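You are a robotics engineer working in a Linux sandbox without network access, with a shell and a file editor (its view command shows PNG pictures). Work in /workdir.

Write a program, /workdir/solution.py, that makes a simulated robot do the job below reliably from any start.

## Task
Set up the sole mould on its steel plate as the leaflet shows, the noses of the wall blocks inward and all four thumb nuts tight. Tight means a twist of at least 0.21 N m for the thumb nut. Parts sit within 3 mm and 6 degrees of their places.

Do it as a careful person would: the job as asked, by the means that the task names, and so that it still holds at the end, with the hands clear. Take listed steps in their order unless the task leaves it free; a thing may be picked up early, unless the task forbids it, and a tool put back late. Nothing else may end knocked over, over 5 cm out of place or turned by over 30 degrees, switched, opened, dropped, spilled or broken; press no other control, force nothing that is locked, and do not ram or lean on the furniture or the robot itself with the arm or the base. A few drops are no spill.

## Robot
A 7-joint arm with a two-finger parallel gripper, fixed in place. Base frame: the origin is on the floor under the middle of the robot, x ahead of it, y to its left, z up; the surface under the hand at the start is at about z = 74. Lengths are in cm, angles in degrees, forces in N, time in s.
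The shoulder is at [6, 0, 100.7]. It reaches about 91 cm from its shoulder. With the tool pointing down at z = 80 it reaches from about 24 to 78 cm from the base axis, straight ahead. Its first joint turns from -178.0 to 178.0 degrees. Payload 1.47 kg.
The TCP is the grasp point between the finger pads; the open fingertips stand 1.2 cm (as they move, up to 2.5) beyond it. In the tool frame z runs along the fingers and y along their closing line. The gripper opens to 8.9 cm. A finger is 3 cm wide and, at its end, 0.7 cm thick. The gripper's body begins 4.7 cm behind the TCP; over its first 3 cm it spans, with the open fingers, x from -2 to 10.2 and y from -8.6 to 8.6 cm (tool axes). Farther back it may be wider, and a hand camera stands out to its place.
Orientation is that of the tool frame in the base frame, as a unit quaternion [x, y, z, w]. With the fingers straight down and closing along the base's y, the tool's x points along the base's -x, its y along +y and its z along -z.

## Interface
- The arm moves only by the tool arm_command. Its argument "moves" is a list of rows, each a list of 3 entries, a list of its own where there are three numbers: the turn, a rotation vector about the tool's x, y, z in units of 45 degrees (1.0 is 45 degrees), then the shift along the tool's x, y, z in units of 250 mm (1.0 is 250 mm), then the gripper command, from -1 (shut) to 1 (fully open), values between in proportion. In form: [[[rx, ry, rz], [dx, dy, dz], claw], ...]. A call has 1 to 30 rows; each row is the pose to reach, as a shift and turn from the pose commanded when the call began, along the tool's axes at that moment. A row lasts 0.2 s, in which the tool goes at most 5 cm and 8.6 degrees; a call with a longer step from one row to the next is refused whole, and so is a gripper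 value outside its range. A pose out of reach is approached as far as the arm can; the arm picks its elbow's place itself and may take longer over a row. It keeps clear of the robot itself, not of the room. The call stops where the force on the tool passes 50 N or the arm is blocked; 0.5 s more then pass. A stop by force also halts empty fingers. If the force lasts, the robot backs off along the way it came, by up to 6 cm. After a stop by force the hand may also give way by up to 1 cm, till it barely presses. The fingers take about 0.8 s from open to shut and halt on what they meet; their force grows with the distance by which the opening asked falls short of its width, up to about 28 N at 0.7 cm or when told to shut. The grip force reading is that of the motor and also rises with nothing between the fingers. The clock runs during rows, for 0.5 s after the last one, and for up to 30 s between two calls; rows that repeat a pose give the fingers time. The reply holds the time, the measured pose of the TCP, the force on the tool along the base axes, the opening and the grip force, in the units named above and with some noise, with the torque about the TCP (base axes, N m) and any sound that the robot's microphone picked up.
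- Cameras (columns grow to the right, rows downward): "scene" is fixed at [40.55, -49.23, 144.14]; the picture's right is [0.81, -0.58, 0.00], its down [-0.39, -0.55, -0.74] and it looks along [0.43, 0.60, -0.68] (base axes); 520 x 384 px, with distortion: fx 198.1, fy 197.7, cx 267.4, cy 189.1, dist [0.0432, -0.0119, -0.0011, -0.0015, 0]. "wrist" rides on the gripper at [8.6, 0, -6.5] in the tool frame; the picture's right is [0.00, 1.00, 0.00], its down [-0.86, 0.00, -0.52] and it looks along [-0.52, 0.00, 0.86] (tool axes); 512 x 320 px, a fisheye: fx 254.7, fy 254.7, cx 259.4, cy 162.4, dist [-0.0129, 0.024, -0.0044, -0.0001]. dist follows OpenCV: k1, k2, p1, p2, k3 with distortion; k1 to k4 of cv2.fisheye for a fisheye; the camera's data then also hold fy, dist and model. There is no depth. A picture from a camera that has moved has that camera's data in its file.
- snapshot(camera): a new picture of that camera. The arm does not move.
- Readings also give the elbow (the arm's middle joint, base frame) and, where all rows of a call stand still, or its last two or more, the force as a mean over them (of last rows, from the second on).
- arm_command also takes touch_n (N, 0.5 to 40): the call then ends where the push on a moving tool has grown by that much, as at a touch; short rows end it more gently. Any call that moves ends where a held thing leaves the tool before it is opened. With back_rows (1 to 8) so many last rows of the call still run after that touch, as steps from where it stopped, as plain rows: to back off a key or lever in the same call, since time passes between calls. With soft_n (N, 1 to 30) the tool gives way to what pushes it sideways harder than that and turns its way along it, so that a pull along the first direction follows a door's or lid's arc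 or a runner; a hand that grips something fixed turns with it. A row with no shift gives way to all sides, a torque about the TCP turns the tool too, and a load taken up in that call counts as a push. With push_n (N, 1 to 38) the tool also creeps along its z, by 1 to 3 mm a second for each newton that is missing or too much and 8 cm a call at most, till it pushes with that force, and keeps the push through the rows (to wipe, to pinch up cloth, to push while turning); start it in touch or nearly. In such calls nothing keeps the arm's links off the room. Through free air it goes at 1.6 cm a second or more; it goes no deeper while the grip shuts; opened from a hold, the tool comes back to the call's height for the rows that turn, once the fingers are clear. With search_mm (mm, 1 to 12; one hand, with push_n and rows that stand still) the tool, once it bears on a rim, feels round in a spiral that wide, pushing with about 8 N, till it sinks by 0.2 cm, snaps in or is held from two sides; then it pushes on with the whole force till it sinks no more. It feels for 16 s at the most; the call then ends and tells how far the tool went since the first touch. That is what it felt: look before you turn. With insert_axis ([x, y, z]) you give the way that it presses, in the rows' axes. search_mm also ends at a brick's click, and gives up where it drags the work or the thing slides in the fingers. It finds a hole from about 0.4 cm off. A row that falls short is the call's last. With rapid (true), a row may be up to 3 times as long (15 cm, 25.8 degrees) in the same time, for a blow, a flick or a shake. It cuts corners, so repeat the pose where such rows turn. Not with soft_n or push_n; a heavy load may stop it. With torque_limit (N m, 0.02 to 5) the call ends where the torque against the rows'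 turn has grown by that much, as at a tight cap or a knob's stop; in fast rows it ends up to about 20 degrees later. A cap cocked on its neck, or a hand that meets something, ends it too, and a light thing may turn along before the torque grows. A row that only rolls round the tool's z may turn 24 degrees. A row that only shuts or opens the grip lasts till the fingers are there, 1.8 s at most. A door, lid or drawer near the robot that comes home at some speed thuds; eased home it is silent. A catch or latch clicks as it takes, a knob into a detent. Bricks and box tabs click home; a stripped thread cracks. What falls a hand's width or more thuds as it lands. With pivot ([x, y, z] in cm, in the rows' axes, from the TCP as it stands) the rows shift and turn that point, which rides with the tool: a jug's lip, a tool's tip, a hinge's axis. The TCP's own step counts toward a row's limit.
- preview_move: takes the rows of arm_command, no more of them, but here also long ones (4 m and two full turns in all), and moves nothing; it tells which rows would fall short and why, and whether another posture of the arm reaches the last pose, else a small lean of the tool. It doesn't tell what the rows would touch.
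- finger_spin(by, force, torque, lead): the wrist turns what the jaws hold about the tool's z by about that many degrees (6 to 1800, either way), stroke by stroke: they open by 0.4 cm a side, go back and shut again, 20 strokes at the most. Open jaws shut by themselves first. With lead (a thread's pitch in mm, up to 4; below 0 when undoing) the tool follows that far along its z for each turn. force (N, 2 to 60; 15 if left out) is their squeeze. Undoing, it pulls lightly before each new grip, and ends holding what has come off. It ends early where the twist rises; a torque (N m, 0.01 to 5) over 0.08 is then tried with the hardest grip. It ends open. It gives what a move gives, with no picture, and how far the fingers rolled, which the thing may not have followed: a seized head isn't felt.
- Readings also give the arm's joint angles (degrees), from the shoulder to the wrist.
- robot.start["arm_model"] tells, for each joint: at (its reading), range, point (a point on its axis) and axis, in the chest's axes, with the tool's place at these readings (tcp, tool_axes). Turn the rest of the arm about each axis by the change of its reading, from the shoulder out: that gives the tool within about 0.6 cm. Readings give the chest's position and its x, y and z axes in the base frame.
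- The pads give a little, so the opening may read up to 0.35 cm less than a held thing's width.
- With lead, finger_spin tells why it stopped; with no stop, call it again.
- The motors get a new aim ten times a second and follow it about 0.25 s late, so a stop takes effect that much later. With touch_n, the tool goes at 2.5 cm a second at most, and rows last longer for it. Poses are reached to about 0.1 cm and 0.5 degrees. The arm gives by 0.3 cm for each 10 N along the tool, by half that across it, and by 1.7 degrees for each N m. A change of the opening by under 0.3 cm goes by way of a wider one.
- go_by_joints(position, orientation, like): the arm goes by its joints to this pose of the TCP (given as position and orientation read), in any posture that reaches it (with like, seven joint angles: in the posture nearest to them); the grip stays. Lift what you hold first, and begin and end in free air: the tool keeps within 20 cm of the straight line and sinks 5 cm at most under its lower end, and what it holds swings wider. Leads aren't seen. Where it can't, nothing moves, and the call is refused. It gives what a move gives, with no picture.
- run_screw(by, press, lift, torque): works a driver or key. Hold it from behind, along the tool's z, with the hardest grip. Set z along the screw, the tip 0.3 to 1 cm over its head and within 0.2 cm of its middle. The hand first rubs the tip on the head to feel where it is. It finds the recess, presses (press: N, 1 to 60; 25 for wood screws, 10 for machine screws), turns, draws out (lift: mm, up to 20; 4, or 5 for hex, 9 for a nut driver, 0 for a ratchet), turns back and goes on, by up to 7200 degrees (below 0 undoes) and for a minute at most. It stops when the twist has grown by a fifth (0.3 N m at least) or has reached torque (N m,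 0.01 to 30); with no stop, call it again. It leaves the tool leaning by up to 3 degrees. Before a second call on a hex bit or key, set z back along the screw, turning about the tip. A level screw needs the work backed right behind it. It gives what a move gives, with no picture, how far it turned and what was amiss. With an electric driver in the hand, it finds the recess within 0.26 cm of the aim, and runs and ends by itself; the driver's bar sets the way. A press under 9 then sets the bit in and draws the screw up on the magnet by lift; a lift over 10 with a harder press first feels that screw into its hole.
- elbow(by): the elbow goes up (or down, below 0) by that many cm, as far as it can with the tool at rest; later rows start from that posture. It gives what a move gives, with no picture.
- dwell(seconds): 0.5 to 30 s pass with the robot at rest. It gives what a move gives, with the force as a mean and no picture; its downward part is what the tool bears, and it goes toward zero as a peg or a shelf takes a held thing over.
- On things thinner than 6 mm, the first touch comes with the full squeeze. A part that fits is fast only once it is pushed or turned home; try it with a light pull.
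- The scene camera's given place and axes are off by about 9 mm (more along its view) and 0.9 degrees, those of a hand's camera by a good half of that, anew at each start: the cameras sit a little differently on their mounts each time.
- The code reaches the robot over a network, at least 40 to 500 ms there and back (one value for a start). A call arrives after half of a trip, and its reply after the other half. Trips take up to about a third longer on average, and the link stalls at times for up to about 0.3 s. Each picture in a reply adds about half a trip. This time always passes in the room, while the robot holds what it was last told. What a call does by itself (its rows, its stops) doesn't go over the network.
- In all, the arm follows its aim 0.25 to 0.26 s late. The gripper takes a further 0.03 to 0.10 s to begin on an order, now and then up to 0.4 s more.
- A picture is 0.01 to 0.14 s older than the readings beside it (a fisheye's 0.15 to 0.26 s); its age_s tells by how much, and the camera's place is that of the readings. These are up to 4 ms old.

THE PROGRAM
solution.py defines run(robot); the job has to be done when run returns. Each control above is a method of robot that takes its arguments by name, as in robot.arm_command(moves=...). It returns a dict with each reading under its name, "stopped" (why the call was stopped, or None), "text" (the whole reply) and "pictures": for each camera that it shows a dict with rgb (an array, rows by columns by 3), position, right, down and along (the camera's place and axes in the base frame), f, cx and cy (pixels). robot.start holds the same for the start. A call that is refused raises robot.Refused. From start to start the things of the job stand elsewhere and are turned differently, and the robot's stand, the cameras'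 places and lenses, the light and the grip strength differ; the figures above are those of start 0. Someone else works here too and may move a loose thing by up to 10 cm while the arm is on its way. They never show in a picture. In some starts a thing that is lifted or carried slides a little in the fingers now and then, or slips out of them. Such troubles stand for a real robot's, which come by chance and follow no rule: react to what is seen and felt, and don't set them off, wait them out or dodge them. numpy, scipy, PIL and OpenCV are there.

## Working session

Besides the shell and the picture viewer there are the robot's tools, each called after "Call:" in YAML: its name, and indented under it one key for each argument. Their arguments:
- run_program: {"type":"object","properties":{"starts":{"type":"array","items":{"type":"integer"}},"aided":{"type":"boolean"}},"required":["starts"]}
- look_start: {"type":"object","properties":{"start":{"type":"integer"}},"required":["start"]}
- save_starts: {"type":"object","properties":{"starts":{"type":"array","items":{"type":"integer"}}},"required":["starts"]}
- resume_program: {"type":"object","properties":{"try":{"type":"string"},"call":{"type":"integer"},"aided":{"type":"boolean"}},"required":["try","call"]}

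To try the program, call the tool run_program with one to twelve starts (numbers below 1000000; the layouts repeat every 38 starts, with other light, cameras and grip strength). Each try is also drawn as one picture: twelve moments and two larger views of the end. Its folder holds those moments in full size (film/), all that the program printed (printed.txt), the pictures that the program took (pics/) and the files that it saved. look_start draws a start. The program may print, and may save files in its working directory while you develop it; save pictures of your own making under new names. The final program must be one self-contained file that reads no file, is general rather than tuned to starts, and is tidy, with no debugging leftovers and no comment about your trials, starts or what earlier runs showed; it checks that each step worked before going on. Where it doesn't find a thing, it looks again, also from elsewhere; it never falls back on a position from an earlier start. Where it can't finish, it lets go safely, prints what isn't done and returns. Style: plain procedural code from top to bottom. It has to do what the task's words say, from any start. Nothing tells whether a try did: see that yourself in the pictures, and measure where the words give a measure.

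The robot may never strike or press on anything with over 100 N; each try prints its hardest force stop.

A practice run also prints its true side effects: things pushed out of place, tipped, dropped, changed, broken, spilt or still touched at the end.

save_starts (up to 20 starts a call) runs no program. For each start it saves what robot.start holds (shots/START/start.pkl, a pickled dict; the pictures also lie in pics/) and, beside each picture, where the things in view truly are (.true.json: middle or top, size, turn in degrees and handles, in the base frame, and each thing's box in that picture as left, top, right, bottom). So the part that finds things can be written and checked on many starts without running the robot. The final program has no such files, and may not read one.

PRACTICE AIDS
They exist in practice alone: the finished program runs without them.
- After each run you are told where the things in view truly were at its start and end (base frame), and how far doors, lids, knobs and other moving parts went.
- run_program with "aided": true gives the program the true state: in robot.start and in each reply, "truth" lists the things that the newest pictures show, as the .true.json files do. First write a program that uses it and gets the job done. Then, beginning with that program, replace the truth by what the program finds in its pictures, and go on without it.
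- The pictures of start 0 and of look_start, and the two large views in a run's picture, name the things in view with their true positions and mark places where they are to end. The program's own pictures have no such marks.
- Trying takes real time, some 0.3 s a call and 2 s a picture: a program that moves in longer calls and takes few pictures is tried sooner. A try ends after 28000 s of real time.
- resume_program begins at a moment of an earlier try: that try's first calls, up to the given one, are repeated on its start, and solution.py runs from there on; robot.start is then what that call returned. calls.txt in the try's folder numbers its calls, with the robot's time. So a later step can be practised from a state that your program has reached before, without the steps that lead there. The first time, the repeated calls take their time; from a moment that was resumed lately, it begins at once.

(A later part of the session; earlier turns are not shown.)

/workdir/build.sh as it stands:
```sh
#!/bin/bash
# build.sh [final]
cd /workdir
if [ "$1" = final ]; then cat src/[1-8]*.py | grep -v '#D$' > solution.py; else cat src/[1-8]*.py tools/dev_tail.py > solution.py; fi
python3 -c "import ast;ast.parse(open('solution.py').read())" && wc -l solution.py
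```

```bash
cd /workdir && cut -c1-230 runs/014_start12/log.txt | grep -v -E '^  File|^    [a-z_]|Traceback|LOOSE'; echo; cut -c1-230 runs/014_start5/log.txt | sed -n '/^heel/,/^red/p'
```

```text
PLATE [ 53.   27.7  75.4   0.    0.  -44. ] 0.6056883
   untwine [  10.   13.   26.  112.   -7.   57. -121.] [  35.   13.    0.  112.    0.   56. -126.] [  33.   12.    2.  112.   -0.   56. -126.] 9
   untwine [ 66. -30.  21. 152.  22.  27. -16.] [ 86. -30.   0. 152.   0.  25.  -0.] [ 85. -29.   2. 153.   1.  25.  -1.] 24
   untwine [ 35.  30. -26.  87.  21.  35. -13.] [14. 30.  0. 87.  0. 33.  0.] [12. 28.  2. 88. -2. 33.  1.] 37
PLATE [ 52.24  27.    75.36   0.     0.   -45.01] 0.69274366 [np.float64(0.83), np.float64(0.7)] [ 0.48  0.42  0.32 -0.68  0.18  0.01]
sole bed [38.4 14.7 74. ] r 35.5 tilt 0 ((-2.7, 0, 0), 0, 0, 0, 0) 0.3 direct 42
   measure [-0.04  0.02  0.21] 0.9 45 TRUE [ 0.   0.1 -0. ] yaw -0 tilt 0
   measure [ 0.07 -0.02  0.03] 0.81 47 TRUE [-0.1  0.1 -0. ] yaw -0 tilt 0
   at grasp [ 0.02  0.04 -0.01  0.05  0.1   0.11] None
   held [ 0.01 -0.    0.02 -0.05 -0.1   0.08] 0.87 50 5.54 5.21 TRUE [ 0.   0.1 -0.1] yaw -0 tilt 0
   hold [ 0.   -0.03] 0.88 [ 0.01 -0.03  0.1 ] 0.88 px 0.1 55 5.54 TRUE [ 0.1 -0.1 -0.1] yaw -0 tilt 0
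   hover [ 0.04 -0.02  1.29 -0.04  0.11  0.29]
   down [ 0.   -0.02  0.36 -0.16 -0.19  0.03] [0.3, -0.8, -1.2] 59
   search [ 0.07 -0.12  0.03 -0.13 -2.66 -0.07] [-1.0, 0.5, 0.3] 60 stopped in row 3: it sank and bears again, or is held from two sides; the commanded pose is now the measured one
   placed [ 0.03 -0.1  -0.07  0.73 -0.43  0.05] 0.89 [ 0.01 -0.09  0.02] 0.93 63 TRUE [ 0.  -0.1 -0. ] yaw 0 tilt 0
   placed [ 0.04 -0.1  -0.07  0.66 -0.45  0.04] 0.89 [ 0.03 -0.1   0.03] 0.91 63 TRUE [ 0.  -0.1 -0. ] yaw 0 tilt 0
arch pad [24.5 24.2 74. ] r 30.5 tilt 0 ((0, 0, 0), 180, 0, 0, 0) 0.1 direct 63
   untwine [ 23. -32.  30. 155.  18.  55. -93.] [ 53. -32.   0. 155.   0.  52. -78.] [ 49. -28.   4. 155.   2.  52. -79.] 66
   measure [-0.08 -0.05  0.42] 0.92 68 TRUE [-0. -0.  0.] yaw -1 tilt 0
   measure [-0.03 -0.04 -0.21] 0.8 70 TRUE [-0.  0.  0.] yaw -0 tilt 0
   at grasp [-0.02 -0.1  -0.05  0.35  0.22 -0.13] None
   held [ 0.06  0.02  0.04  0.05  0.1  -0.16] 0.72 75 2.81 2.73 TRUE [ 0.1 -0.  -0. ] yaw -1 tilt 0
   hold [-0.05 -0.02] 0.64 [-0.26  0.26  5.42] 0.82 px 3.2 80 2.81 TRUE [ 0. -0. -0.] yaw -0 tilt 0
   hover [ 0.03 -0.02  1.09  0.05 -0.1   0.16]
   down [ 0.04 -0.07  0.67 -0.06 -0.15  0.16] [-0.7, -0.4, 1.2] 84
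   search [-0.02 -0.19  0.   -0.1  -0.04  0.16] [0.2, -0.5, 0.8] 85 stopped in row 3: it sank and bears again, or is held from two sides; the commanded pose is now the measured one
   placed [ 0.04 -0.15  0.06  0.25  0.76  0.26] 0.98 [ 0.04 -0.15  0.21] 1.0 88 TRUE [ 0.1 -0.2  0. ] yaw 0 tilt 0
   placed [ 0.02 -0.14  0.04  0.41  0.97  0.52] 0.8 [ 0.04 -0.14  0.33] 0.8 88 TRUE [ 0.1 -0.2  0. ] yaw 0 tilt 0
heel pad [15.2 55.1 74. ] r 55.8 tilt 0 ((-1.5, 0, 90), 180, 0, 0, 0) 0.1 direct 88
   untwine [ 45.  23.  41. 105. -17.  59. -76.] [ 81.  23.   0. 105.   0.  57. -88.] [ 77.  18.   4. 105.  -1.  57. -87.] 92
   measure [-0.03  0.    0.24] 0.87 94 TRUE [-0. -0.  0.] yaw -0 tilt 0
   measure [ 0.02  0.02 -0.76] 0.63 96 TRUE [-0.1 -0.   0. ] yaw 1 tilt 0
   at grasp [ 0.02  0.01 -0.07 -0.13 -0.1  -0.02] None
   held [0.01 0.03 0.09 0.13 0.1  0.37] 0.58 99 4.51 4.49 TRUE [-0.1 -0.1 -0.1] yaw 1 tilt 0
   hold [ 0.01 -0.23] 0.48 [ 0.03 -0.17  0.32] 0.65 px 1.3 103 4.51 TRUE [-0.1  0.  -0.1] yaw 1 tilt 0
   hover [-0.01 -0.07  2.61  0.04  0.28 -0.21]
   down [ 0.03  0.03 -0.01  0.01 -0.08  0.05] [0.1, -1.3, 2.6] 107
   placed [ 0.04  0.06  0.13 -0.19 -0.53  0.41] 0.88 [-0.   -0.04  0.12] 0.76 110 TRUE [ 0. -0.  0.] yaw 1 tilt 0
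   placed [ 0.04  0.06  0.12 -0.19 -0.46  0.41] 0.85 [-0.   -0.02  0.25] 0.66 110 TRUE [ 0. -0.  0.] yaw 1 tilt 0
toe pad [88.1 18.1 74. ] r 84.1 tilt 0 ((-0.9, -3.8, 32), 180, 30, 0, 0) 17.3 fetch 110
   untwine [ 21.  60. -24.  50.  35.  45. -25.] [10. 60.  0. 50.  0. 41. -9.] [  8.  58.   3.  51.   4.  41. -13.] 114
   measure [ 0.02 -0.07  0.39] 0.85 116 TRUE [-0. -0.  0.] yaw 0 tilt 0
   measure [-0.01 -0.02 -0.38] 0.81 118 TRUE [-0. -0.  0.] yaw 1 tilt 0
   at grasp [ 0.07 -0.06 -0.09  0.08  0.13  0.18] None
   held [ 0.05  0.04  0.1   0.21 -0.23 -0.58] 0.65 124 3.85 3.63 TRUE [-0.1  0.  -0.1] yaw -0 tilt 0
   hold [-0.02  0.23] 0.65 [ 0.01 -0.08 -0.18] 0.77 px 0.8 129 3.85 TRUE [-0. -0. -0.] yaw 0 tilt 0
   set down [-0.11 -0.05 -0.    0.12 -0.03  0.28] [ 53. -12.  77. -74.  29.  -8.] 131
toe pad [57.5 -6.6 74. ] r 52.0 tilt 0 ((1.5, 0, 90), 180, 0, 0, 0) 0.5 direct 133
   untwine [ -41.   19.   38.  109.  -14.   57. -117.] [  -6.   19.    0.  109.    0.   56. -127.] [  -8.   15.    1.  109.   -1.   56. -126.] 136
   measure [-0.08 -0.05 -0.26] 0.78 138 TRUE [-0. -0.  0.] yaw 0 tilt 0
   measure [0.02 0.06 0.5 ] 0.72 140 TRUE [-0.  -0.1  0. ] yaw -0 tilt 0
   at grasp [ 0.11 -0.03 -0.06 -0.01 -0.26  0.08] None
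   held [ 0.03  0.02  0.08  0.3  -0.17  0.16] 0.61 144 4.67 4.64 TRUE [-0.1 -0.1 -0. ] yaw -1 tilt 0
  #146 STOP arm_command stopped in row 8: the held thing left the tool; the commanded pose is now the measured one
   SLIPPED [20.6 -9.8  6.  -0.4  0.2 39.7] 146 stopped in row 8: the held thing left the tool; the commanded pose is now the measured one
   FIND toe pad [([56.5, -2.1, 74.0], 0.54, 0.85)]
toe pad [56.5 -2.1 74. ] r 50.6 tilt 0 ((1.5, 0, 90), 180, 0, 0, 0) 0.3 direct 149
   measure [-0.01 -0.03  0.21] 0.63 152 TRUE [-0.  -0.1  0. ] yaw -0 tilt 0
   measure [0.01 0.09 0.38] 0.66 154 TRUE [-0.1 -0.2  0. ] yaw -1 tilt 0
   at grasp [-0.04 -0.16  0.1   0.09 -0.07  0.  ] None
   held [-0.   -0.    0.02 -0.16 -0.03  0.54] 0.59 159 4.73 4.64 TRUE [-0.1 -0.1 -0.1] yaw -0 tilt 0
   hold [ 0.01 -0.04] 0.58 [ 0.04 -0.08 -0.41] 0.8 px 0.8 163 4.73 TRUE [-0.1 -0.  -0. ] yaw -1 tilt 0
   hover [ 0.05  0.04  2.55 -0.09 -0.01 -0.11]
   down [-0.    0.03  0.04  0.12 -0.1  -0.11] [0.7, -0.3, 1.8] 167
   placed [-0.1  -0.08 -0.01  0.45  1.27 -0.45] 0.82 [-0.05 -0.06 -0.22] 0.77 170 TRUE [-0.  -0.1  0. ] yaw -1 tilt 0
   placed [-0.07  0.05  0.12 -0.35  0.42 -0.8 ] 0.8 [-0.05 -0.05 -0.44] 0.63 170 TRUE [-0.  -0.1  0. ] yaw -1 tilt 0
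red wall block [14.6 33.4 74. ] r 34.4 tilt 0 ((0, 0, 90), 0, 0, 0, 0) 0.2 direct 170
   measure [-0.03 -0.04  0.65] 0.96 174 TRUE [-0.  0.  0.] yaw -0 tilt 0
   measure [ 0.01  0.   -0.05] 0.92 176 TRUE [-0.  0.  0.] yaw -0 tilt 0
   at grasp [ 0.07  0.09  0.01 -0.34  0.02 -0.34] None
   held [-0.02  0.04  0.02 -0.34  0.02 -0.47] 0.73 181 5.29 5.28 TRUE [-0.   0.1 -0. ] yaw -0 tilt 0
   hold [0.   0.02] 0.72 [ 0.09 -0.11 -0.08] 0.9 px 0.5 185 5.29 TRUE [ 0.1 -0.1 -0. ] yaw -1 tilt 1
   hover [-0.02 -0.03  1.95  0.17  0.17 -0.23]
   down [ 0.01  0.05 -0.    0.21  0.07  0.28] [-1.2, -0.4, 3.4] 189
   placed [ 0.07  0.03 -0.01  1.2   0.15 -0.23] 0.99 [ 0.07 -0.02 -0.12] 0.98 192 TRUE [ 0.1 -0.   0. ] yaw 0 tilt 0
   placed [ 0.09 -0.01  0.02  0.55 -0.17 -0.  ] 0.84 [ 0.08 -0.02  0.09] 0.84 192 TRUE [ 0.1 -0.   0. ] yaw 0 tilt 0
         ~~~~^^^^^^^^^^^^
    ~~~~~~~~~~^^^^^
                                                 ^^^^^^^^^^^^^^^^^^^^^^^^^^^^^
SystemError: dev stop

heel pad [29.3 72.4 74. ] r 76.0 tilt 0 ((0.9, 3.8, 32), 0, 6, 0, 0) 15.9 fetch 87
   measure [-0.05 -0.03 -0.26] 0.83 91 TRUE [ 0.1 -0.  -0. ] yaw 1 tilt 0
   measure [-0.01  0.03  0.29] 0.74 93 TRUE [ 0.1 -0.1 -0. ] yaw 0 tilt 0
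   at grasp [-0.01 -0.03 -0.03 -0.23  0.42  0.19] None
   held [-0.01  0.09  0.02  0.11 -0.4  -0.53] 0.68 97 3.59 3.35 TRUE [-0.1 -0.1  0. ] yaw 0 tilt 0
  #99 STOP arm_command stopped in row 8: the held thing left the tool; the commanded pose is now the measured one
   SLIPPED [19.   8.5  6.2 -0.3  0.  88.5] 99 stopped in row 8: the held thing left the tool; the commanded pose is now the measured one
   FIND heel pad [([31.4, 67.6, 74.0], 0.8, 0.77)]
heel pad [31.4 67.6 74. ] r 72.2 tilt 0 ((-1.5, 0, 90), 0, 12, 0, 0) 3.6 direct 102
   measure [-0.05  0.01  0.13] 0.67 105 TRUE [ 0.1 -0.1  0.1] yaw 0 tilt 2
   measure [ 0.01  0.05 -0.59] 0.55 107 TRUE [ 0.1 -0.1  0.1] yaw 1 tilt 2
   at grasp [ 0.11 -0.06  0.13  0.1   0.03  0.37] None
   held [-0.01  0.09 -0.02  0.61  0.05  0.08] 0.5 113 4.53 4.53 TRUE [ 0.1 -0.1 -0. ] yaw -0 tilt 2
   hold [ 0.09 -0.33] 0.32 [ 0.16 -0.09  1.63] 0.71 px 2.6 117 4.53 TRUE [ 0.1 -0.2  0. ] yaw 0 tilt 2
   hover [ 0.02 -0.04  2.55  0.   -0.34  0.01]
   down [-0.03  0.02  1.89  0.54 -0.18 -0.26] [-0.6, 0.7, -1.6] 120
   search [-0.03  0.   -0.    0.5   0.41 -0.58] [-1.0, -0.5, -1.6] 121 stopped in row 3: it sank and bears again, or is held from two sides; the commanded pose is now the measured one
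   placed [ 0.05 -0.15  0.04 -0.42 -0.9  -1.29] 0.97 [ 0.01 -0.12 -1.08] 0.96 124 TRUE [ 0.1 -0.1 -0. ] yaw -2 tilt 0
   placed [ 0.04 -0.02 -0.16  0.72 -1.27 -1.45] 0.81 [ 0.01 -0.11 -0.92] 0.75 124 TRUE [ 0.1 -0.1 -0. ] yaw -2 tilt 0
toe pad [84.1 27.1 74. ] r 82.6 tilt 0 ((-0.9, 3.8, -32), 0, 36, 0, 0) 19.0 fetch 124
   measure [ 0.    0.04 -0.33] 0.96 129 TRUE [ 0.  -0.1 -0. ] yaw 1 tilt 0
   measure [-0.    0.07  0.88] 0.83 131 TRUE [ 0.  -0.2 -0. ] yaw -0 tilt 0
   at grasp [ 0.01  0.15 -0.05 -0.14  0.25  0.16] None
   held [ 0.02  0.05 -0.01  0.07 -0.04 -0.16] 0.78 136 3.92 3.9 TRUE [-0.1 -0.1 -0. ] yaw -0 tilt 0
   hold [-0.15  0.08] 0.73 [-0.1  -0.11  0.35] 0.84 px 2.7 140 3.87 TRUE [-0.2 -0.1 -0.1] yaw 1 tilt 0
   set down [ 0.03  0.03 -0.01 -0.17 -0.12  0.16] [ 64.  11.  77.  98. -35.   5.] 142
toe pad [71.1 14.4 74. ] r 66.6 tilt 0 ((1.5, 0, 90), 0, 0, 0, 0) 0.0 direct 144
   measure [-0.01 -0.11  0.68] 0.7 148 TRUE [ 0.   0.1 -0. ] yaw -0 tilt 0
   measure [-0.01  0.03  0.01] 0.59 150 TRUE [ 0.  0. -0.] yaw -0 tilt 0
   at grasp [ 0.08 -0.02  0.01  0.07 -0.22  0.03] None
   held [-0.1   0.    0.03  0.04  0.25 -0.16] 0.45 153 4.71 4.64 TRUE [0. 0. 0.] yaw 0 tilt 0
   hold [ 0.   -0.08] 0.43 [ 0.17 -0.12  0.08] 0.64 px 1.5 157 4.71 TRUE [0. 0. 0.] yaw 1 tilt 0
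   hover [-0.09 -0.05  2.5  -0.1  -0.33  0.18]
   down [-0.02  0.02  1.86 -0.1  -0.33 -0.18] [0.9, 0.2, -2.6] 161
   search [ 0.05  0.13 -0.03 -1.59 -0.1  -0.29] [3.3, 2.0, 6.1] 162 
   placed [-0.03 -0.01  0.14  0.12  0.3  -0.04] 0.83 [ 0.    0.12 -0.36] 0.73 165 TRUE [-0.   0.2 -0. ] yaw 0 tilt 0
   placed [-0.02 -0.01  0.14  0.18  0.14 -0.15] 0.85 [ 0.   0.1 -0.1] 0.6 165 TRUE [-0.   0.2 -0. ] yaw 0 tilt 0
red wall block [17.4 60.  74. ] r 61.1 tilt 0 ((0, 0, 90), 180, 0, 0, 0) 0.2 direct 165
```

```bash
cd /workdir && ./build.sh
```

```text
1330 solution.py
```

Call:
run_program:
  starts: [0,1,2,3,4,5,6,7,12,13,14,16]
  aided: true

```text
start 0: the program ran to its end; ended at 1319 s after 395 calls; force stops 0; side effects: none; picture: runs/015_start0/film.png
truly, at the start (base frame, cm): mould plate middle [48.6, 42.0, 77.1], turned -40.0 degrees; sole bed middle [36.6, 22.9, 74.6], turned 127.0 degrees; arch pad middle [12.9, 71.2, 74.7], turned 124.0 degrees; heel pad middle [28.9, 70.9, 75.4], turned 55.0 degrees; toe pad middle [66.4, -9.2, 75.4], turned -129.0 degrees; red wall block middle [70.1, 15.8, 75.4], turned -171.0 degrees; blue wall block middle [78.5, 8.2, 75.4], turned 171.0 degrees; green wall block middle [54.3, 4.2, 75.4], turned 92.0 degrees; slotted cover middle [58.5, 21.0, 75.4], turned 46.0 degrees; red wall block middle [19.0, 60.6, 75.4], turned -149.0 degrees; blue wall block middle [4.9, 62.6, 75.4], turned -89.0 degrees; green wall block middle [10.9, 55.7, 75.4], turned -155.0 degrees; slotted cover middle [30.3, 57.0, 75.4], turned 42.0 degrees; thumb nut middle [17.0, 35.2, 74.7], turned 83.0 degrees; thumb nut middle [-5.4, 59.5, 74.7], turned -147.0 degrees; thumb nut middle [62.8, 13.0, 74.7], turned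 82.0 degrees
truly, at the end (base frame, cm): mould plate middle [48.6, 42.0, 77.1], turned -40.0 degrees; sole bed middle [48.5, 42.0, 76.0], turned -39.0 degrees; arch pad middle [47.1, 43.2, 76.6], turned -39.0 degrees; heel pad middle [39.5, 49.5, 76.8], turned -39.0 degrees; toe pad middle [57.6, 34.5, 76.8], turned -40.0 degrees; red wall block middle [41.2, 40.2, 76.8], turned 140.0 degrees; blue wall block middle [44.7, 37.3, 76.8], turned 141.0 degrees; green wall block middle [56.3, 44.0, 76.8], turned -40.0 degrees; slotted cover middle [44.2, 36.6, 78.6], turned -40.0 degrees; red wall block middle [48.9, 49.6, 76.8], turned -39.0 degrees; blue wall block middle [52.4, 46.7, 76.8], turned -40.0 degrees; green wall block middle [47.9, 34.0, 76.8], turned 140.0 degrees; slotted cover middle [53.1, 47.4, 78.6], turned -40.0 degrees; thumb nut middle [46.3, 53.0, 79.8], turned 60.0 degrees; thumb nut middle [37.3, 42.2, 79.8], turned 136.0 degrees; thumb nut middle [59.8, 41.8, 79.8], turned 13.0 degrees
real 2910 s, cpu 155 s, 395 calls

start 1: the program ran to its end; ended at 1460 s after 432 calls; force stops 0; side effects: none; picture: runs/015_start1/film.png
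truly, at the start (base frame, cm): mould plate middle [55.4, 39.1, 77.1], turned -55.0 degrees; sole bed middle [40.8, 22.6, 74.6], turned 147.0 degrees; arch pad middle [30.3, 34.0, 74.7], turned 29.0 degrees; heel pad middle [33.6, 66.6, 75.4], turned 61.0 degrees; toe pad middle [84.9, 22.0, 75.4], turned 76.0 degrees; red wall block middle [77.8, 10.4, 75.4], turned 143.0 degrees; blue wall block middle [54.4, 9.9, 75.4], turned 18.0 degrees; green wall block middle [64.2, 4.0, 75.4], turned -30.0 degrees; slotted cover middle [68.2, 19.9, 75.4], turned 47.0 degrees; red wall block middle [24.5, 57.0, 75.4], turned 122.0 degrees; blue wall block middle [26.7, 43.0, 75.4], turned 153.0 degrees; green wall block middle [16.9, 47.0, 75.4], turned -10.0 degrees; slotted cover middle [40.4, 55.7, 75.4], turned 44.0 degrees; thumb nut middle [15.3, 59.4, 74.7], turned -116.0 degrees; thumb nut middle [20.6, 67.8, 74.7], turned -143.0 degrees; thumb nut middle [75.5, -1.0, 74.7], turned 80.0 degrees
truly, at the end (base frame, cm): mould plate middle [55.4, 39.1, 77.1], turned -55.0 degrees; sole bed middle [55.3, 39.1, 76.0], turned -55.0 degrees; arch pad middle [54.2, 40.6, 76.6], turned 125.0 degrees; heel pad middle [48.5, 48.7, 76.8], turned -54.0 degrees; toe pad middle [62.1, 29.5, 76.8], turned -56.0 degrees; red wall block middle [47.8, 39.3, 76.8], turned 125.0 degrees; blue wall block middle [60.4, 42.6, 76.8], turned -55.0 degrees; green wall block middle [63.3, 39.1, 76.8], turned -55.0 degrees; slotted cover middle [49.6, 35.1, 78.6], turned 125.0 degrees; red wall block middle [57.7, 46.4, 76.8], turned -55.0 degrees; blue wall block middle [50.4, 35.6, 76.8], turned 125.0 degrees; green wall block middle [52.7, 31.6, 76.8], turned 125.0 degrees; slotted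 cover middle [61.1, 43.1, 78.6], turned 125.0 degrees; thumb nut middle [44.6, 42.3, 79.8], turned 166.0 degrees; thumb nut middle [56.0, 50.3, 79.8], turned 145.0 degrees; thumb nut middle [54.8, 27.9, 79.8], turned 104.0 degrees
real 2890 s, cpu 155 s, 432 calls

start 2: the program ran to its end; ended at 1381 s after 474 calls; force stops 0; side effects: none; picture: runs/015_start2/film.png
truly, at the start (base frame, cm): mould plate middle [47.9, 35.3, 77.1], turned 136.0 degrees; sole bed middle [39.6, 19.1, 74.6], turned 133.0 degrees; arch pad middle [51.6, 50.4, 74.7], turned -44.0 degrees; heel pad middle [11.5, 63.8, 75.4], turned 106.0 degrees; toe pad middle [83.3, 28.9, 75.4], turned 177.0 degrees; red wall block middle [87.9, 10.9, 75.4], turned -45.0 degrees; blue wall block middle [55.0, -0.4, 75.4], turned 30.0 degrees; green wall block middle [63.0, 6.4, 75.4], turned 54.0 degrees; slotted cover middle [62.3, 17.3, 75.4], turned 51.0 degrees; red wall block middle [27.2, 31.6, 75.4], turned -178.0 degrees; blue wall block middle [31.7, 63.1, 75.4], turned -100.0 degrees; green wall block middle [17.3, 48.3, 75.4], turned 112.0 degrees; slotted cover middle [29.7, 49.8, 75.4], turned 49.0 degrees; thumb nut middle [0.2, 52.3, 74.7], turned 172.0 degrees; thumb nut middle [25.4, 54.5, 74.7], turned -136.0 degrees; thumb nut middle [75.9, 11.6, 74.7], turned 76.0 degrees
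truly, at the end (base frame, cm): mould plate middle [47.9, 35.3, 77.1], turned 136.0 degrees; sole bed middle [48.0, 35.3, 76.0], turned 136.0 degrees; arch pad middle [49.3, 34.0, 76.6], turned -44.0 degrees; heel pad middle [56.3, 27.2, 76.8], turned 135.0 degrees; toe pad middle [39.4, 43.5, 76.8], turned 137.0 degrees; red wall block middle [55.4, 36.6, 76.8], turned -44.0 degrees; blue wall block middle [43.6, 31.0, 76.8], turned 136.0 degrees; green wall block middle [49.1, 43.2, 76.8], turned -44.0 degrees; slotted cover middle [43.1, 30.3, 78.6], turned -44.0 degrees; red wall block middle [47.0, 27.7, 76.8], turned 136.0 degrees; blue wall block middle [52.1, 39.7, 76.8], turned -44.0 degrees; green wall block middle [40.1, 33.9, 76.8], turned 136.0 degrees; slotted cover middle [52.8, 40.3, 78.6], turned -44.0 degrees; thumb nut middle [46.4, 46.5, 79.8], turned 94.0 degrees; thumb nut middle [36.7, 36.4, 79.8], turned -164.0 degrees; thumb nut middle [59.1, 34.3, 79.8], turned 88.0 degrees
real 3076 s, cpu 183 s, 474 calls

start 3: the program ran to its end; ended at 1431 s after 448 calls; force stops 0; side effects: none; picture: runs/015_start3/film.png
truly, at the start (base frame, cm): mould plate middle [50.6, 5.9, 77.1], turned -86.0 degrees; sole bed middle [33.1, 5.9, 74.6], turned 84.0 degrees; arch pad middle [27.4, 40.4, 74.7], turned -94.0 degrees; heel pad middle [50.7, 37.0, 75.4], turned -69.0 degrees; toe pad middle [73.0, -24.4, 75.4], turned -35.0 degrees; red wall block middle [35.3, -32.2, 75.4], turned 61.0 degrees; blue wall block middle [52.8, -34.5, 75.4], turned -110.0 degrees; green wall block middle [34.9, -13.9, 75.4], turned 8.0 degrees; slotted cover middle [40.8, -21.6, 75.4], turned 11.0 degrees; red wall block middle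 [45.8, 59.4, 75.4], turned 88.0 degrees; blue wall block middle [54.7, 49.8, 75.4], turned -60.0 degrees; green wall block middle [33.3, 23.7, 75.4], turned 50.0 degrees; slotted cover middle [51.8, 27.8, 75.4], turned 0.0 degrees; thumb nut middle [28.8, 34.8, 74.7], turned 93.0 degrees; thumb nut middle [38.8, 37.7, 74.7], turned 119.0 degrees; thumb nut middle [61.7, -38.4, 74.7], turned 72.0 degrees
truly, at the end (base frame, cm): mould plate middle [50.6, 5.9, 77.1], turned -86.0 degrees; sole bed middle [50.6, 5.9, 76.0], turned -86.0 degrees; arch pad middle [50.4, 7.7, 76.6], turned -86.0 degrees; heel pad middle [49.8, 17.7, 76.8], turned -86.0 degrees; toe pad middle [51.3, -5.8, 76.8], turned -87.0 degrees; red wall block middle [56.4, 11.0, 76.8], turned -86.0 degrees; blue wall block middle [56.7, 6.3, 76.8], turned -87.0 degrees; green wall block middle [57.4, 1.7, 76.8], turned -87.0 degrees; slotted cover middle [43.5, 5.6, 78.6], turned 94.0 degrees; red wall block middle [44.1, 10.2, 76.8], turned 93.0 degrees; blue wall block middle [44.5, 5.5, 76.8], turned 93.0 degrees; green wall block middle [44.4, 0.9, 76.8], turned 93.0 degrees; slotted cover middle [57.5, 6.4, 78.6], turned 94.0 degrees; thumb nut middle [43.0, 14.3, 79.8], turned 0.0 degrees; thumb nut middle [57.0, 15.2, 79.8], turned 44.0 degrees; thumb nut middle [58.2, -2.4, 79.8], turned 96.0 degrees
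real 3063 s, cpu 157 s, 448 calls

start 4: the program ran to its end; ended at 1323 s after 444 calls; force stops 0; side effects: none; picture: runs/015_start4/film.png
truly, at the start (base frame, cm): mould plate middle [58.6, 0.7, 77.1], turned -85.0 degrees; sole bed middle [36.8, 8.3, 74.6], turned -95.0 degrees; arch pad middle [49.5, 32.6, 74.7], turned -55.0 degrees; heel pad middle [62.3, 36.0, 75.4], turned -85.0 degrees; toe pad middle [47.4, -33.7, 75.4], turned -173.0 degrees; red wall block middle [63.2, -44.4, 75.4], turned -175.0 degrees; blue wall block middle [44.6, -47.7, 75.4], turned 166.0 degrees; green wall block middle [73.0, -22.5, 75.4], turned -174.0 degrees; slotted cover middle [53.6, -24.5, 75.4], turned 0.0 degrees; red wall block middle [34.2, 38.3, 75.4], turned -66.0 degrees; blue wall block middle [41.0, 45.1, 75.4], turned 91.0 degrees; green wall block middle [41.8, 33.2, 75.4], turned 10.0 degrees; slotted cover middle [58.4, 23.2, 75.4], turned 0.0 degrees; thumb nut middle [61.2, 47.5, 74.7], turned -115.0 degrees; thumb nut middle [38.1, 23.6, 74.7], turned -126.0 degrees; thumb nut middle [40.3, -13.1, 74.7], turned -30.0 degrees
truly, at the end (base frame, cm): mould plate middle [58.6, 0.7, 77.1], turned -85.0 degrees; sole bed middle [58.5, 0.8, 76.0], turned -85.0 degrees; arch pad middle [58.4, 2.5, 76.6], turned 95.0 degrees; heel pad middle [57.6, 12.4, 76.8], turned -85.0 degrees; toe pad middle [59.5, -11.0, 76.8], turned -86.0 degrees; red wall block middle [52.1, 4.8, 76.8], turned 94.0 degrees; blue wall block middle [64.7, 1.3, 76.8], turned -86.0 degrees; green wall block middle [52.5, -4.3, 76.8], turned 95.0 degrees; slotted cover middle [51.7, 0.2, 78.6], turned -85.0 degrees; red wall block middle [64.4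, 5.9, 76.8], turned -86.0 degrees; blue wall block middle [52.5, 0.2, 76.8], turned 94.0 degrees; green wall block middle [65.4, -3.3, 76.8], turned -87.0 degrees; slotted cover middle [65.6, 1.3, 78.6], turned -85.0 degrees; thumb nut middle [52.4, -8.6, 79.8], turned 141.0 degrees; thumb nut middle [64.9, 10.1, 79.8], turned 165.0 degrees; thumb nut middle [50.9, 8.9, 79.8], turned -8.0 degrees
real 2805 s, cpu 171 s, 444 calls

start 5: the simulator could not run this start; take another

start 6: the simulator could not run this start; take another

start 7: the program ran to its end; ended at 1399 s after 455 calls; force stops 0; side effects: none; picture: runs/015_start7/film.png
truly, at the start (base frame, cm): mould plate middle [52.5, -8.2, 77.1], turned -95.0 degrees; sole bed middle [29.9, -6.4, 74.6], turned 88.0 degrees; arch pad middle [28.1, 15.5, 74.7], turned 77.0 degrees; heel pad middle [56.9, 43.6, 75.4], turned -137.0 degrees; toe pad middle [52.7, -48.2, 75.4], turned -53.0 degrees; red wall block middle [30.8, -48.9, 75.4], turned -50.0 degrees; blue wall block middle [41.9, -52.3, 75.4], turned -93.0 degrees; green wall block middle [63.4, -38.9, 75.4], turned -144.0 degrees; slotted cover middle [48.5, -29.9, 75.4], turned 0.0 degrees; red wall block middle [37.6, 18.4, 75.4], turned -46.0 degrees; blue wall block middle [38.2, 26.9, 75.4], turned 35.0 degrees; green wall block middle [27.6, 40.4, 75.4], turned 105.0 degrees; slotted cover middle [54.6, 18.7, 75.4], turned -29.0 degrees; thumb nut middle [39.3, 43.3, 74.7], turned -7.0 degrees; thumb nut middle [37.7, 11.8, 74.7], turned 178.0 degrees; thumb nut middle [30.1, -25.6, 74.7], turned 173.0 degrees
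truly, at the end (base frame, cm): mould plate middle [52.5, -8.2, 77.1], turned -95.0 degrees; sole bed middle [52.4, -8.2, 76.0], turned -95.0 degrees; arch pad middle [52.5, -6.3, 76.6], turned -94.0 degrees; heel pad middle [53.4, 3.6, 76.8], turned -94.0 degrees; toe pad middle [51.4, -19.9, 76.8], turned -95.0 degrees; red wall block middle [46.7, -3.1, 76.8], turned 84.0 degrees; blue wall block middle [46.3, -7.7, 76.8], turned 86.0 degrees; green wall block middle [58.5, -13.4, 76.8], turned -94.0 degrees; slotted cover middle [59.5, -8.8, 78.6], turned -95.0 degrees; red wall block middle [59.0, -4.2, 76.8], turned -95.0 degrees; blue wall block middle [58.5, -8.8, 76.8], turned -94.0 degrees; green wall block middle [45.6, -12.3, 76.8], turned 84.0 degrees; slotted cover middle [45.4, -7.7, 78.6], turned -95.0 degrees; thumb nut middle [44.7, -16.4, 79.8], turned -153.0 degrees; thumb nut middle [60.2, 0.0, 79.8], turned 146.0 degrees; thumb nut middle [58.7, -17.6, 79.8], turned -166.0 degrees
real 2880 s, cpu 163 s, 454 calls

start 12: the simulator could not run this start; take another

start 13: the program ran to its end; ended at 1362 s after 458 calls; force stops 0; side effects: none; picture: runs/015_start13/film.png
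truly, at the start (base frame, cm): mould plate middle [46.7, 38.8, 77.1], turned 117.0 degrees; sole bed middle [35.6, 20.8, 74.6], turned 136.0 degrees; arch pad middle [12.9, 55.3, 74.7], turned 90.0 degrees; heel pad middle [22.1, 65.5, 75.4], turned 42.0 degrees; toe pad middle [79.2, 18.4, 75.4], turned -37.0 degrees; red wall block middle [55.0, 6.3, 75.4], turned -159.0 degrees; blue wall block middle [75.1, 8.5, 75.4], turned 134.0 degrees; green wall block middle [68.7, -7.9, 75.4], turned -152.0 degrees; slotted cover middle [67.1, 20.3, 75.4], turned 55.0 degrees; red wall block middle [10.4, 67.6, 75.4], turned -49.0 degrees; blue wall block middle [42.4, 73.9, 75.4], turned -93.0 degrees; green wall block middle [3.3, 51.5, 75.4], turned 23.0 degrees; slotted cover middle [32.4, 58.3, 75.4], turned 46.0 degrees; thumb nut middle [22.0, 48.3, 74.7], turned -73.0 degrees; thumb nut middle [30.5, 72.0, 74.7], turned -137.0 degrees; thumb nut middle [48.6, 11.4, 74.7], turned -37.0 degrees
truly, at the end (base frame, cm): mould plate middle [46.7, 38.8, 77.1], turned 117.0 degrees; sole bed middle [46.8, 38.7, 76.0], turned 117.0 degrees; arch pad middle [47.5, 37.1, 76.6], turned 117.0 degrees; heel pad middle [52.0, 28.3, 76.8], turned 116.0 degrees; toe pad middle [41.3, 49.2, 76.8], turned 117.0 degrees; red wall block middle [43.3, 31.8, 76.8], turned 117.0 degrees; blue wall block middle [41.3, 35.9, 76.8], turned 117.0 degrees; green wall block middle [50.3, 45.8, 76.8], turned -62.0 degrees; slotted cover middle [52.9, 42.0, 78.6], turned 117.0 degrees; red wall block middle [54.2, 37.5, 76.8], turned -64.0 degrees; blue wall block middle [52.1, 41.6, 76.8], turned -63.0 degrees; green wall block middle [38.8, 39.9, 76.8], turned 115.0 degrees; slotted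 cover middle [40.4, 35.7, 78.6], turned 117.0 degrees; thumb nut middle [36.5, 43.4, 79.8], turned -96.0 degrees; thumb nut middle [48.9, 49.8, 79.8], turned -30.0 degrees; thumb nut middle [44.5, 27.8, 79.8], turned -68.0 degrees
real 3031 s, cpu 188 s, 458 calls

start 14: the simulator could not run this start; take another

start 16: the simulator could not run this start; take another
```

```bash
cd /workdir; free -g | head -2; ls -d runs/015*; for s in 5 6 12 14 16; do ls runs/015_start$s 2>/dev/null | tr '\n' ' '; tail -n 2 runs/015_start$s/log.txt 2>/dev/null; done; for s in 0 1 2 3 4 7 13; do echo "== $s"; grep -E 'SLIP|STOP|NO GRIP|FIND|ANYHOW|fetch|Error|GiveUp|out of reach|sound|heard' runs/015_start$s/log.txt | cut -c1-190; done
```

```text
               total        used        free      shared  buff/cache   available
Mem:               3           0           3           0           0           3
runs/015_start0
runs/015_start1
runs/015_start12
runs/015_start13
runs/015_start14
runs/015_start16
runs/015_start2
runs/015_start3
runs/015_start4
runs/015_start5
runs/015_start6
runs/015_start7
log.txt pics printed.txt solution.py    search [-0.08  0.02  0.73 -0.34 -1.09 -0.37] [0.4, -0.8, 0.6] 581 stopped in row 3: it sank and bears again, or is held from two sides; the commanded pose is now the measured one
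   spin [   0.02    0.07    0.41    0.38   -0.97 -160.7 ] 582 3.93 mean force: [-0.46, -0.27, 0.15] / fingers rolled: 1060.0 / strokes: 7
dev.pkl log.txt pics printed.txt solution.py    placed [0.   0.   0.03 1.92 0.3  0.  ] 0.95 [ 0.   -0.04 -0.  ] 0.93 427 
   untwine [ 23.   1.  22. 131.  -0.  18.  -0.] [ 44.   1.   0. 131.   0.  18.  -0.] [ 23.   1.  22. 131.  -0.  18.  -0.] 430
log.txt pics printed.txt solution.py    spin [   0.07    0.04    0.43   -1.02   -0.66 -170.91] 489 4.09 mean force: [0.09, -0.03, -0.14] / fingers rolled: 1070.0 / strokes: 7
   spin [   0.06    0.05    0.15   -0.91    0.25 -171.17] 490 3.96 mean force: [0.09, 0.14, 0.02] / fingers rolled: 900.0 / strokes: 6
dev.pkl log.txt pics printed.txt solution.py    placed [ 0.02 -0.01  0.04  0.19  0.45 -0.  ] 0.98 [ 0.03 -0.04  0.  ] 0.98 407 
   placed [ 0.01 -0.02  0.03  0.28  0.63  0.  ] 0.95 [ 0.03 -0.04  0.  ] 0.93 407 
log.txt pics printed.txt solution.py    at grasp [-0.1   0.03 -0.07  0.07  0.25  0.05] None
   held [-0.02  0.01 -0.01 -0.25  0.07 -0.16] 0.81 555 2.75 2.69 TRUE [ 0.1 -0.  -0. ] yaw 0 tilt 1
== 0
== 1
toe pad [84.8 22.  74. ] r 81.8 tilt 0 ((-0.9, 3.8, -32), 180, 30, 0, 0) 17.2 fetch 112
== 2
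   FIND sole bed [([42.3, 11.2, 74.0], 0.79, 0.91)]
arch pad [51.5 50.4 74. ] r 67.9 tilt 0 ((0, 0, 90), 180, 18, 0, 0) 16.4 fetch 68
toe pad [83.2 28.9 74. ] r 82.5 tilt 0 ((-3.4, 4, 0), 0, 36, 0, 0) 20.2 fetch 135
red wall block [87.9 11.  74. ] r 82.6 tilt 0 ((0.3, 0, 0), 180, 42, 0, 0) 15.3 fetch 196
== 3
== 4
   FIND blue wall block [([42.6, 50.4, 74.0], 0.82, 0.81)]
thumb nut [61.2 47.5 74. ] r 72.8 tilt 0 ((0, 0, 135), 180, 6, 0, 0) 12.4 fetch 398
== 7
  #49 out of reach, approached as far as the arm can: row 11 (row 11: joint 2, 4 at its end (1 is at the shoulder); short by 0.4 cm and 7.0 degrees)
  #50 out of reach, approached as far as the arm can: row 1
   FIND sole bed [([34.7, -10.4, 74.0], 0.82, 0.92)]
  #229 STOP arm_command stopped in row 10: the held thing left the tool; the commanded pose is now the measured one
   SLIPPED [ 25.6  -5.4   5.1  -0.4  -0.1 151.7] 229 stopped in row 10: the held thing left the tool; the commanded pose is now the measured one
   FIND blue wall block [([40.9, -41.6, 74.0], 0.8, 0.93)]
== 13
toe pad [79.2 18.3 74. ] r 75.5 tilt 0 ((-0.9, -3.8, 32), 180, 6, 0, 0) 15.6 fetch 107
blue wall block [42.4 73.9 74. ] r 82.4 tilt 0 ((0, 0, 90), 180, 30, 0, 0) 28.2 fetch 219
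thumb nut [30.5 71.9 74. ] r 75.9 tilt 0 ((0, 0, 165), 0, -18, 0, 0) 14.2 fetch 412
```

```bash
cd /workdir && for s in 0 1 2 3 4 7 13; do echo "== $s"; sed -n '/^thumb/,$p' runs/015_start$s/log.txt | grep -E 'down|search|spin' | sed -E 's/mean force[^/]*\///; s/stopped in row.*//; s/the twist at the wrist rose to the torque asked for/TQ/; s/fingers rolled//; s/strokes//' | awk '{$1=$1};1' | sed -E 's/\[ ?(-?[0-9.]+) +(-?[0-9.]+) +(-?[0-9.]+) [^]]*\]/(\1 \2 \3)/' | cut -c1-70 | paste -sd'|' | sed 's/|down/\ndown/g'; done
```

```text
== 0
down (0.03 -0.03 1.13) [0.0, -0.4, 0.4] 313|search (0.06 -0.07 0.75) [1.1, -0.3, 0.2] 314|spin (-0.02 0.04 0.35) 315 4.02 : 1090.0 / : 7|spin (0.03 -0.05 0.07) 316 4.05 : 890.0 / : 6|spin (0.05 -0.09 -0.) 317 3.91 : 184.0 / : 4 / stopped: TQ
down (0.05 -0.07 1.06) [0.5, -0.2, -1.3] 338|search (0.07 -0.09 0.67) [0.7, -0.7, -0.6] 339|spin (0.04 -0.04 0.36) 340 4.19 : 1020.0 / : 7|spin (0.02 -0.05 0.03) 341 4.0 : 900.0 / : 6|spin (0.09 -0. -0.06) 342 3.92 : 274.0 / : 4 / stopped: TQ
down (0.09 0.03 0.79) [0.8, -0.1, -0.3] 362|spin (-0.09 0.11 0.36) 363 4.03 : 1090.0 / : 7|spin (-0.05 0.02 0.1) 364 4.03 : 900.0 / : 6|spin (0.14 -0.22 0.) 365 3.91 : 184.0 / : 4 / stopped: TQ
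down (-0.01 -0.07 0.77) [0.0, -0.6, 0.1] 386|spin (0. 0. 0.4) 387 3.91 : 1090.0 / : 7|spin (-0.01 -0. 0.13) 388 4.04 : 900.0 / : 6|spin (-0.18 -0.06 0.08) 389 4.04 : 184.0 / : 4 / stopped: TQ
== 1
down (0.07 0.02 0.79) [1.3, -0.1, 0.3] 342|spin (-0.13 0.04 0.44) 343 4.22 : 1060.0 / : 7|spin (-0.16 0.07 0.15) 344 4.23 : 890.0 / : 6|spin (-0.02 0.13 0.09) 345 4.11 : 249.0 / : 4 / stopped: TQ
down (0.04 -0.07 0.82) [0.1, -0.7, -2.3] 370|spin (0.06 0.04 0.53) 371 3.92 : 1070.0 / : 7|spin (-0.02 0.02 0.23) 372 4.02 : 900.0 / : 6|spin (-0.04 0.08 0.16) 373 3.93 : 326.0 / : 4 / stopped: TQ
down (0.06 0.03 0.78) [-0.4, -0.4, 0.8] 398|spin (-0.1 0.04 0.48) 399 3.99 : 1070.0 / : 7|spin (-0.12 0.05 0.2) 400 3.99 : 900.0 / : 6|spin (0.04 0.07 0.12) 401 3.93 : 222.0 / : 5 / stopped: TQ
down (0.1 0.02 1.11) [-0.4, -0.9, 0.0] 422|search (0.08 -0.06 0.73) [-1.0, -1.5, 1.6] 423|spin (0.01 0.07 0.36) 424 4.22 : 1090.0 / : 7|spin (0.01 0.09 0.08) 425 4.22 : 1080.0 / : 7|spin (0.12 0. 0.13) 426 4.23 : 45.0 / : 2 / stopped: TQ
== 2
down (0.07 0.01 0.78) [1.8, 0.6, -0.4] 384|spin (0.15 0.01 0.42) 385 4.03 : 1090.0 / : 7|spin (0.13 0.07 0.12) 386 3.93 : 880.0 / : 6|spin (0.07 -0.01 0.13) 387 4.06 : 222.0 / : 4 / stopped: TQ
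down (0.04 0.02 1.11) [0.1, -0.5, -0.5] 410|search (0.04 0. 0.68) [-0.8, 0.7, 8.9] 411|spin (0.03 0.3 0.19) 412 4.0 : 1110.0 / : 7|spin (0.05 0.17 -0.26) 413 4.0 : 900.0 / : 6|spin (-0.05 0.18 -0.35) 414 3.91 : 149.0 / : 3 / stopped: TQ
down (0.03 -0.03 0.8) [0.0, -0.4, -1.0] 438|spin (0.16 0.04 0.4) 439 3.91 : 1090.0 / : 7|spin (0.12 0.05 0.15) 440 4.02 : 900.0 / : 6|spin (-0.04 -0.01 0.12) 441 3.9 : 184.0 / : 4 / stopped: TQ
down (-0.02 -0.05 1.15) [0.2, -0.2, -0.8] 464|search (0.02 0.08 0.65) [0.9, -0.5, 0.7] 465|spin (-0. 0.07 0.42) 466 4.04 : 1080.0 / : 7|spin (-0. 0.05 0.08) 467 3.94 : 900.0 / : 6|spin (-0.01 0.14 -0.02) 468 3.94 : 184.0 / : 4 / stopped: TQ
== 3
down (0.07 -0. 0.77) [-0.7, -0.4, -0.2] 355|spin (-0.06 0.09 0.47) 356 4.02 : 1080.0 / : 7|spin (-0.11 0.07 0.19) 357 3.91 : 900.0 / : 6|spin (0.01 -0.02 0.11) 358 4.02 : 184.0 / : 4 / stopped: TQ
down (0.03 0.02 1.07) [-0.4, 0.5, -0.4] 386|search (0.02 -0.04 0.74) [0.3, -0.6, 0.6] 387|spin (-0.05 0.04 0.46) 388 3.9 : 1100.0 / : 7|spin (-0.09 0.04 0.26) 389 4.0 : 900.0 / : 6|spin (0.03 0.05 0.15) 390 4.04 : 148.0 / : 4 / stopped: TQ
down (0.03 0.08 1.11) [-0.2, -0.4, -0.1] 413|search (0.04 0.01 0.69) [0.3, -2.2, 8.0] 414|spin (-0.08 -0.01 0.49) 415 3.94 : 1050.0 / : 7|spin (-0.09 0.02 0.25) 416 4.02 : 900.0 / : 6|spin (-0.04 0.09 0.16) 417 3.91 : 248.0 / : 4 / stopped: TQ
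down (-0.01 -0.06 0.78) [0.2, 0.6, 0.3] 439|spin (0.11 0.25 0.28) 440 3.92 : 1060.0 / : 7|spin (0.1 0.21 -0.02) 441 3.92 : 900.0 / : 6|spin (0.02 -0.11 -0.01) 442 4.04 : 222.0 / : 4 / stopped: TQ
== 4
down (0.02 -0.02 0.72) [-0.2, 0.5, 1.0] 342|spin (-0.07 0.1 0.29) 343 4.25 : 1080.0 / : 7|spin (-0.06 0.11 0.01) 344 3.93 : 900.0 / : 6|spin (-0.02 0.01 -0.07) 345 4.05 : 222.0 / : 4 / stopped: TQ
down (-0.06 0.02 0.78) [-0.1, -0.2, 0.6] 366|spin (-0.02 0.03 0.49) 367 4.13 : 1030.0 / : 7|spin (0. -0.01 0.21) 368 4.03 : 900.0 / : 6|spin (-0.03 0.05 0.07) 369 3.94 : 274.0 / : 4 / stopped: TQ
down (-0.01 -0.05 0.77) [-0.3, -0.4, -0.8] 392|spin (0.07 0.02 0.53) 393 4.21 : 1070.0 / : 7|spin (0.04 -0.08 0.22) 394 4.21 : 900.0 / : 6|spin (0.04 -0.02 0.18) 395 4.23 : 222.0 / : 4 / stopped: TQ|set down (-0.11 -0.02 0.01) [67. 43. 77. 8. -1. -6.] 415
down (0.02 -0.04 0.75) [-0.2, 0.0, 0.9] 435|spin (-0.13 0.03 0.44) 436 4.25 : 1050.0 / : 7|spin (-0.13 0.05 0.17) 437 3.92 : 900.0 / : 6|spin (-0.02 0.02 0.16) 438 3.92 : 252.0 / : 5 / stopped: TQ
== 7
down (0.04 0.09 0.77) [-0.6, -1.5, -0.4] 367|spin (-0.04 0.08 0.58) 368 3.92 : 1100.0 / : 7|spin (-0. 0.04 0.31) 369 3.92 : 900.0 / : 6|spin (-0.07 0.03 0.22) 370 4.06 : 194.0 / : 4 / stopped: TQ
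down (0. -0.08 0.8) [-0.6, 0.1, 0.3] 391|spin (0. 0.06 0.56) 392 4.21 : 1100.0 / : 7|spin (0.06 0.07 0.32) 393 4.21 : 900.0 / : 6|spin (-0.05 -0.05 0.29) 394 4.24 : 184.0 / : 4 / stopped: TQ
down (-0.01 -0.11 0.77) [-0.1, -0.3, 0.1] 418|spin (0.01 0.08 0.51) 419 3.9 : 1040.0 / : 7|spin (0. 0.17 0.27) 420 3.9 : 900.0 / : 6|spin (-0.03 -0.21 0.19) 421 3.9 : 248.0 / : 4 / stopped: TQ
down (0.04 0.01 1.02) [-0.3, 0.2, 0.7] 444|search (0.1 0.02 0.82) [0.8, -0.2, 1.1] 445|spin (-0.1 0.05 0.4) 446 3.94 : 1090.0 / : 7|spin (0.01 -0.04 0.16) 447 3.94 : 1060.0 / : 7|spin (0.04 -0.04 0.17) 448 4.03 : 64.0 / : 3 / stopped: TQ
== 13
down (-0.05 -0.01 1.09) [-0.5, -1.1, 0.2] 362|search (-0.04 -0.06 0.68) [-0.9, 0.2, 7.8] 363|spin (-0.07 0.03 0.38) 364 4.05 : 1050.0 / : 7|spin (-0.05 -0. 0.18) 365 4.05 : 900.0 / : 6|spin (-0.02 0.14 0.18) 366 3.96 : 248.0 / : 4 / stopped: TQ
down (0.03 -0.04 0.78) [0.6, -1.5, 0.2] 385|spin (-0.1 0.09 0.43) 386 4.19 : 1090.0 / : 7|spin (-0.07 0.14 0.21) 387 4.23 : 900.0 / : 6|spin (-0. 0.03 0.2) 388 4.05 : 221.0 / : 4 / stopped: TQ
down (-0. -0.02 0.8) [-0.5, -0.5, 0.7] 406|spin (-0.02 0.1 0.47) 407 4.24 : 1090.0 / : 7|spin (-0. 0.11 0.17) 408 4.24 : 900.0 / : 6|spin (0.02 0.07 0.19) 409 4.26 : 222.0 / : 4 / stopped: TQ|set down (0.08 -0. -0.01) [61. 77. 77. 5. 2. 18.] 429
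down (-0. -0.02 0.77) [0.5, 0.7, 0.3] 449|spin (0.06 0.02 0.42) 450 3.91 : 1080.0 / : 7|spin (0.07 0.07 0.05) 451 4.08 : 900.0 / : 6|spin (-0.01 0.02 -0.01) 452 3.91 : 184.0 / : 4 / stopped: TQ
```

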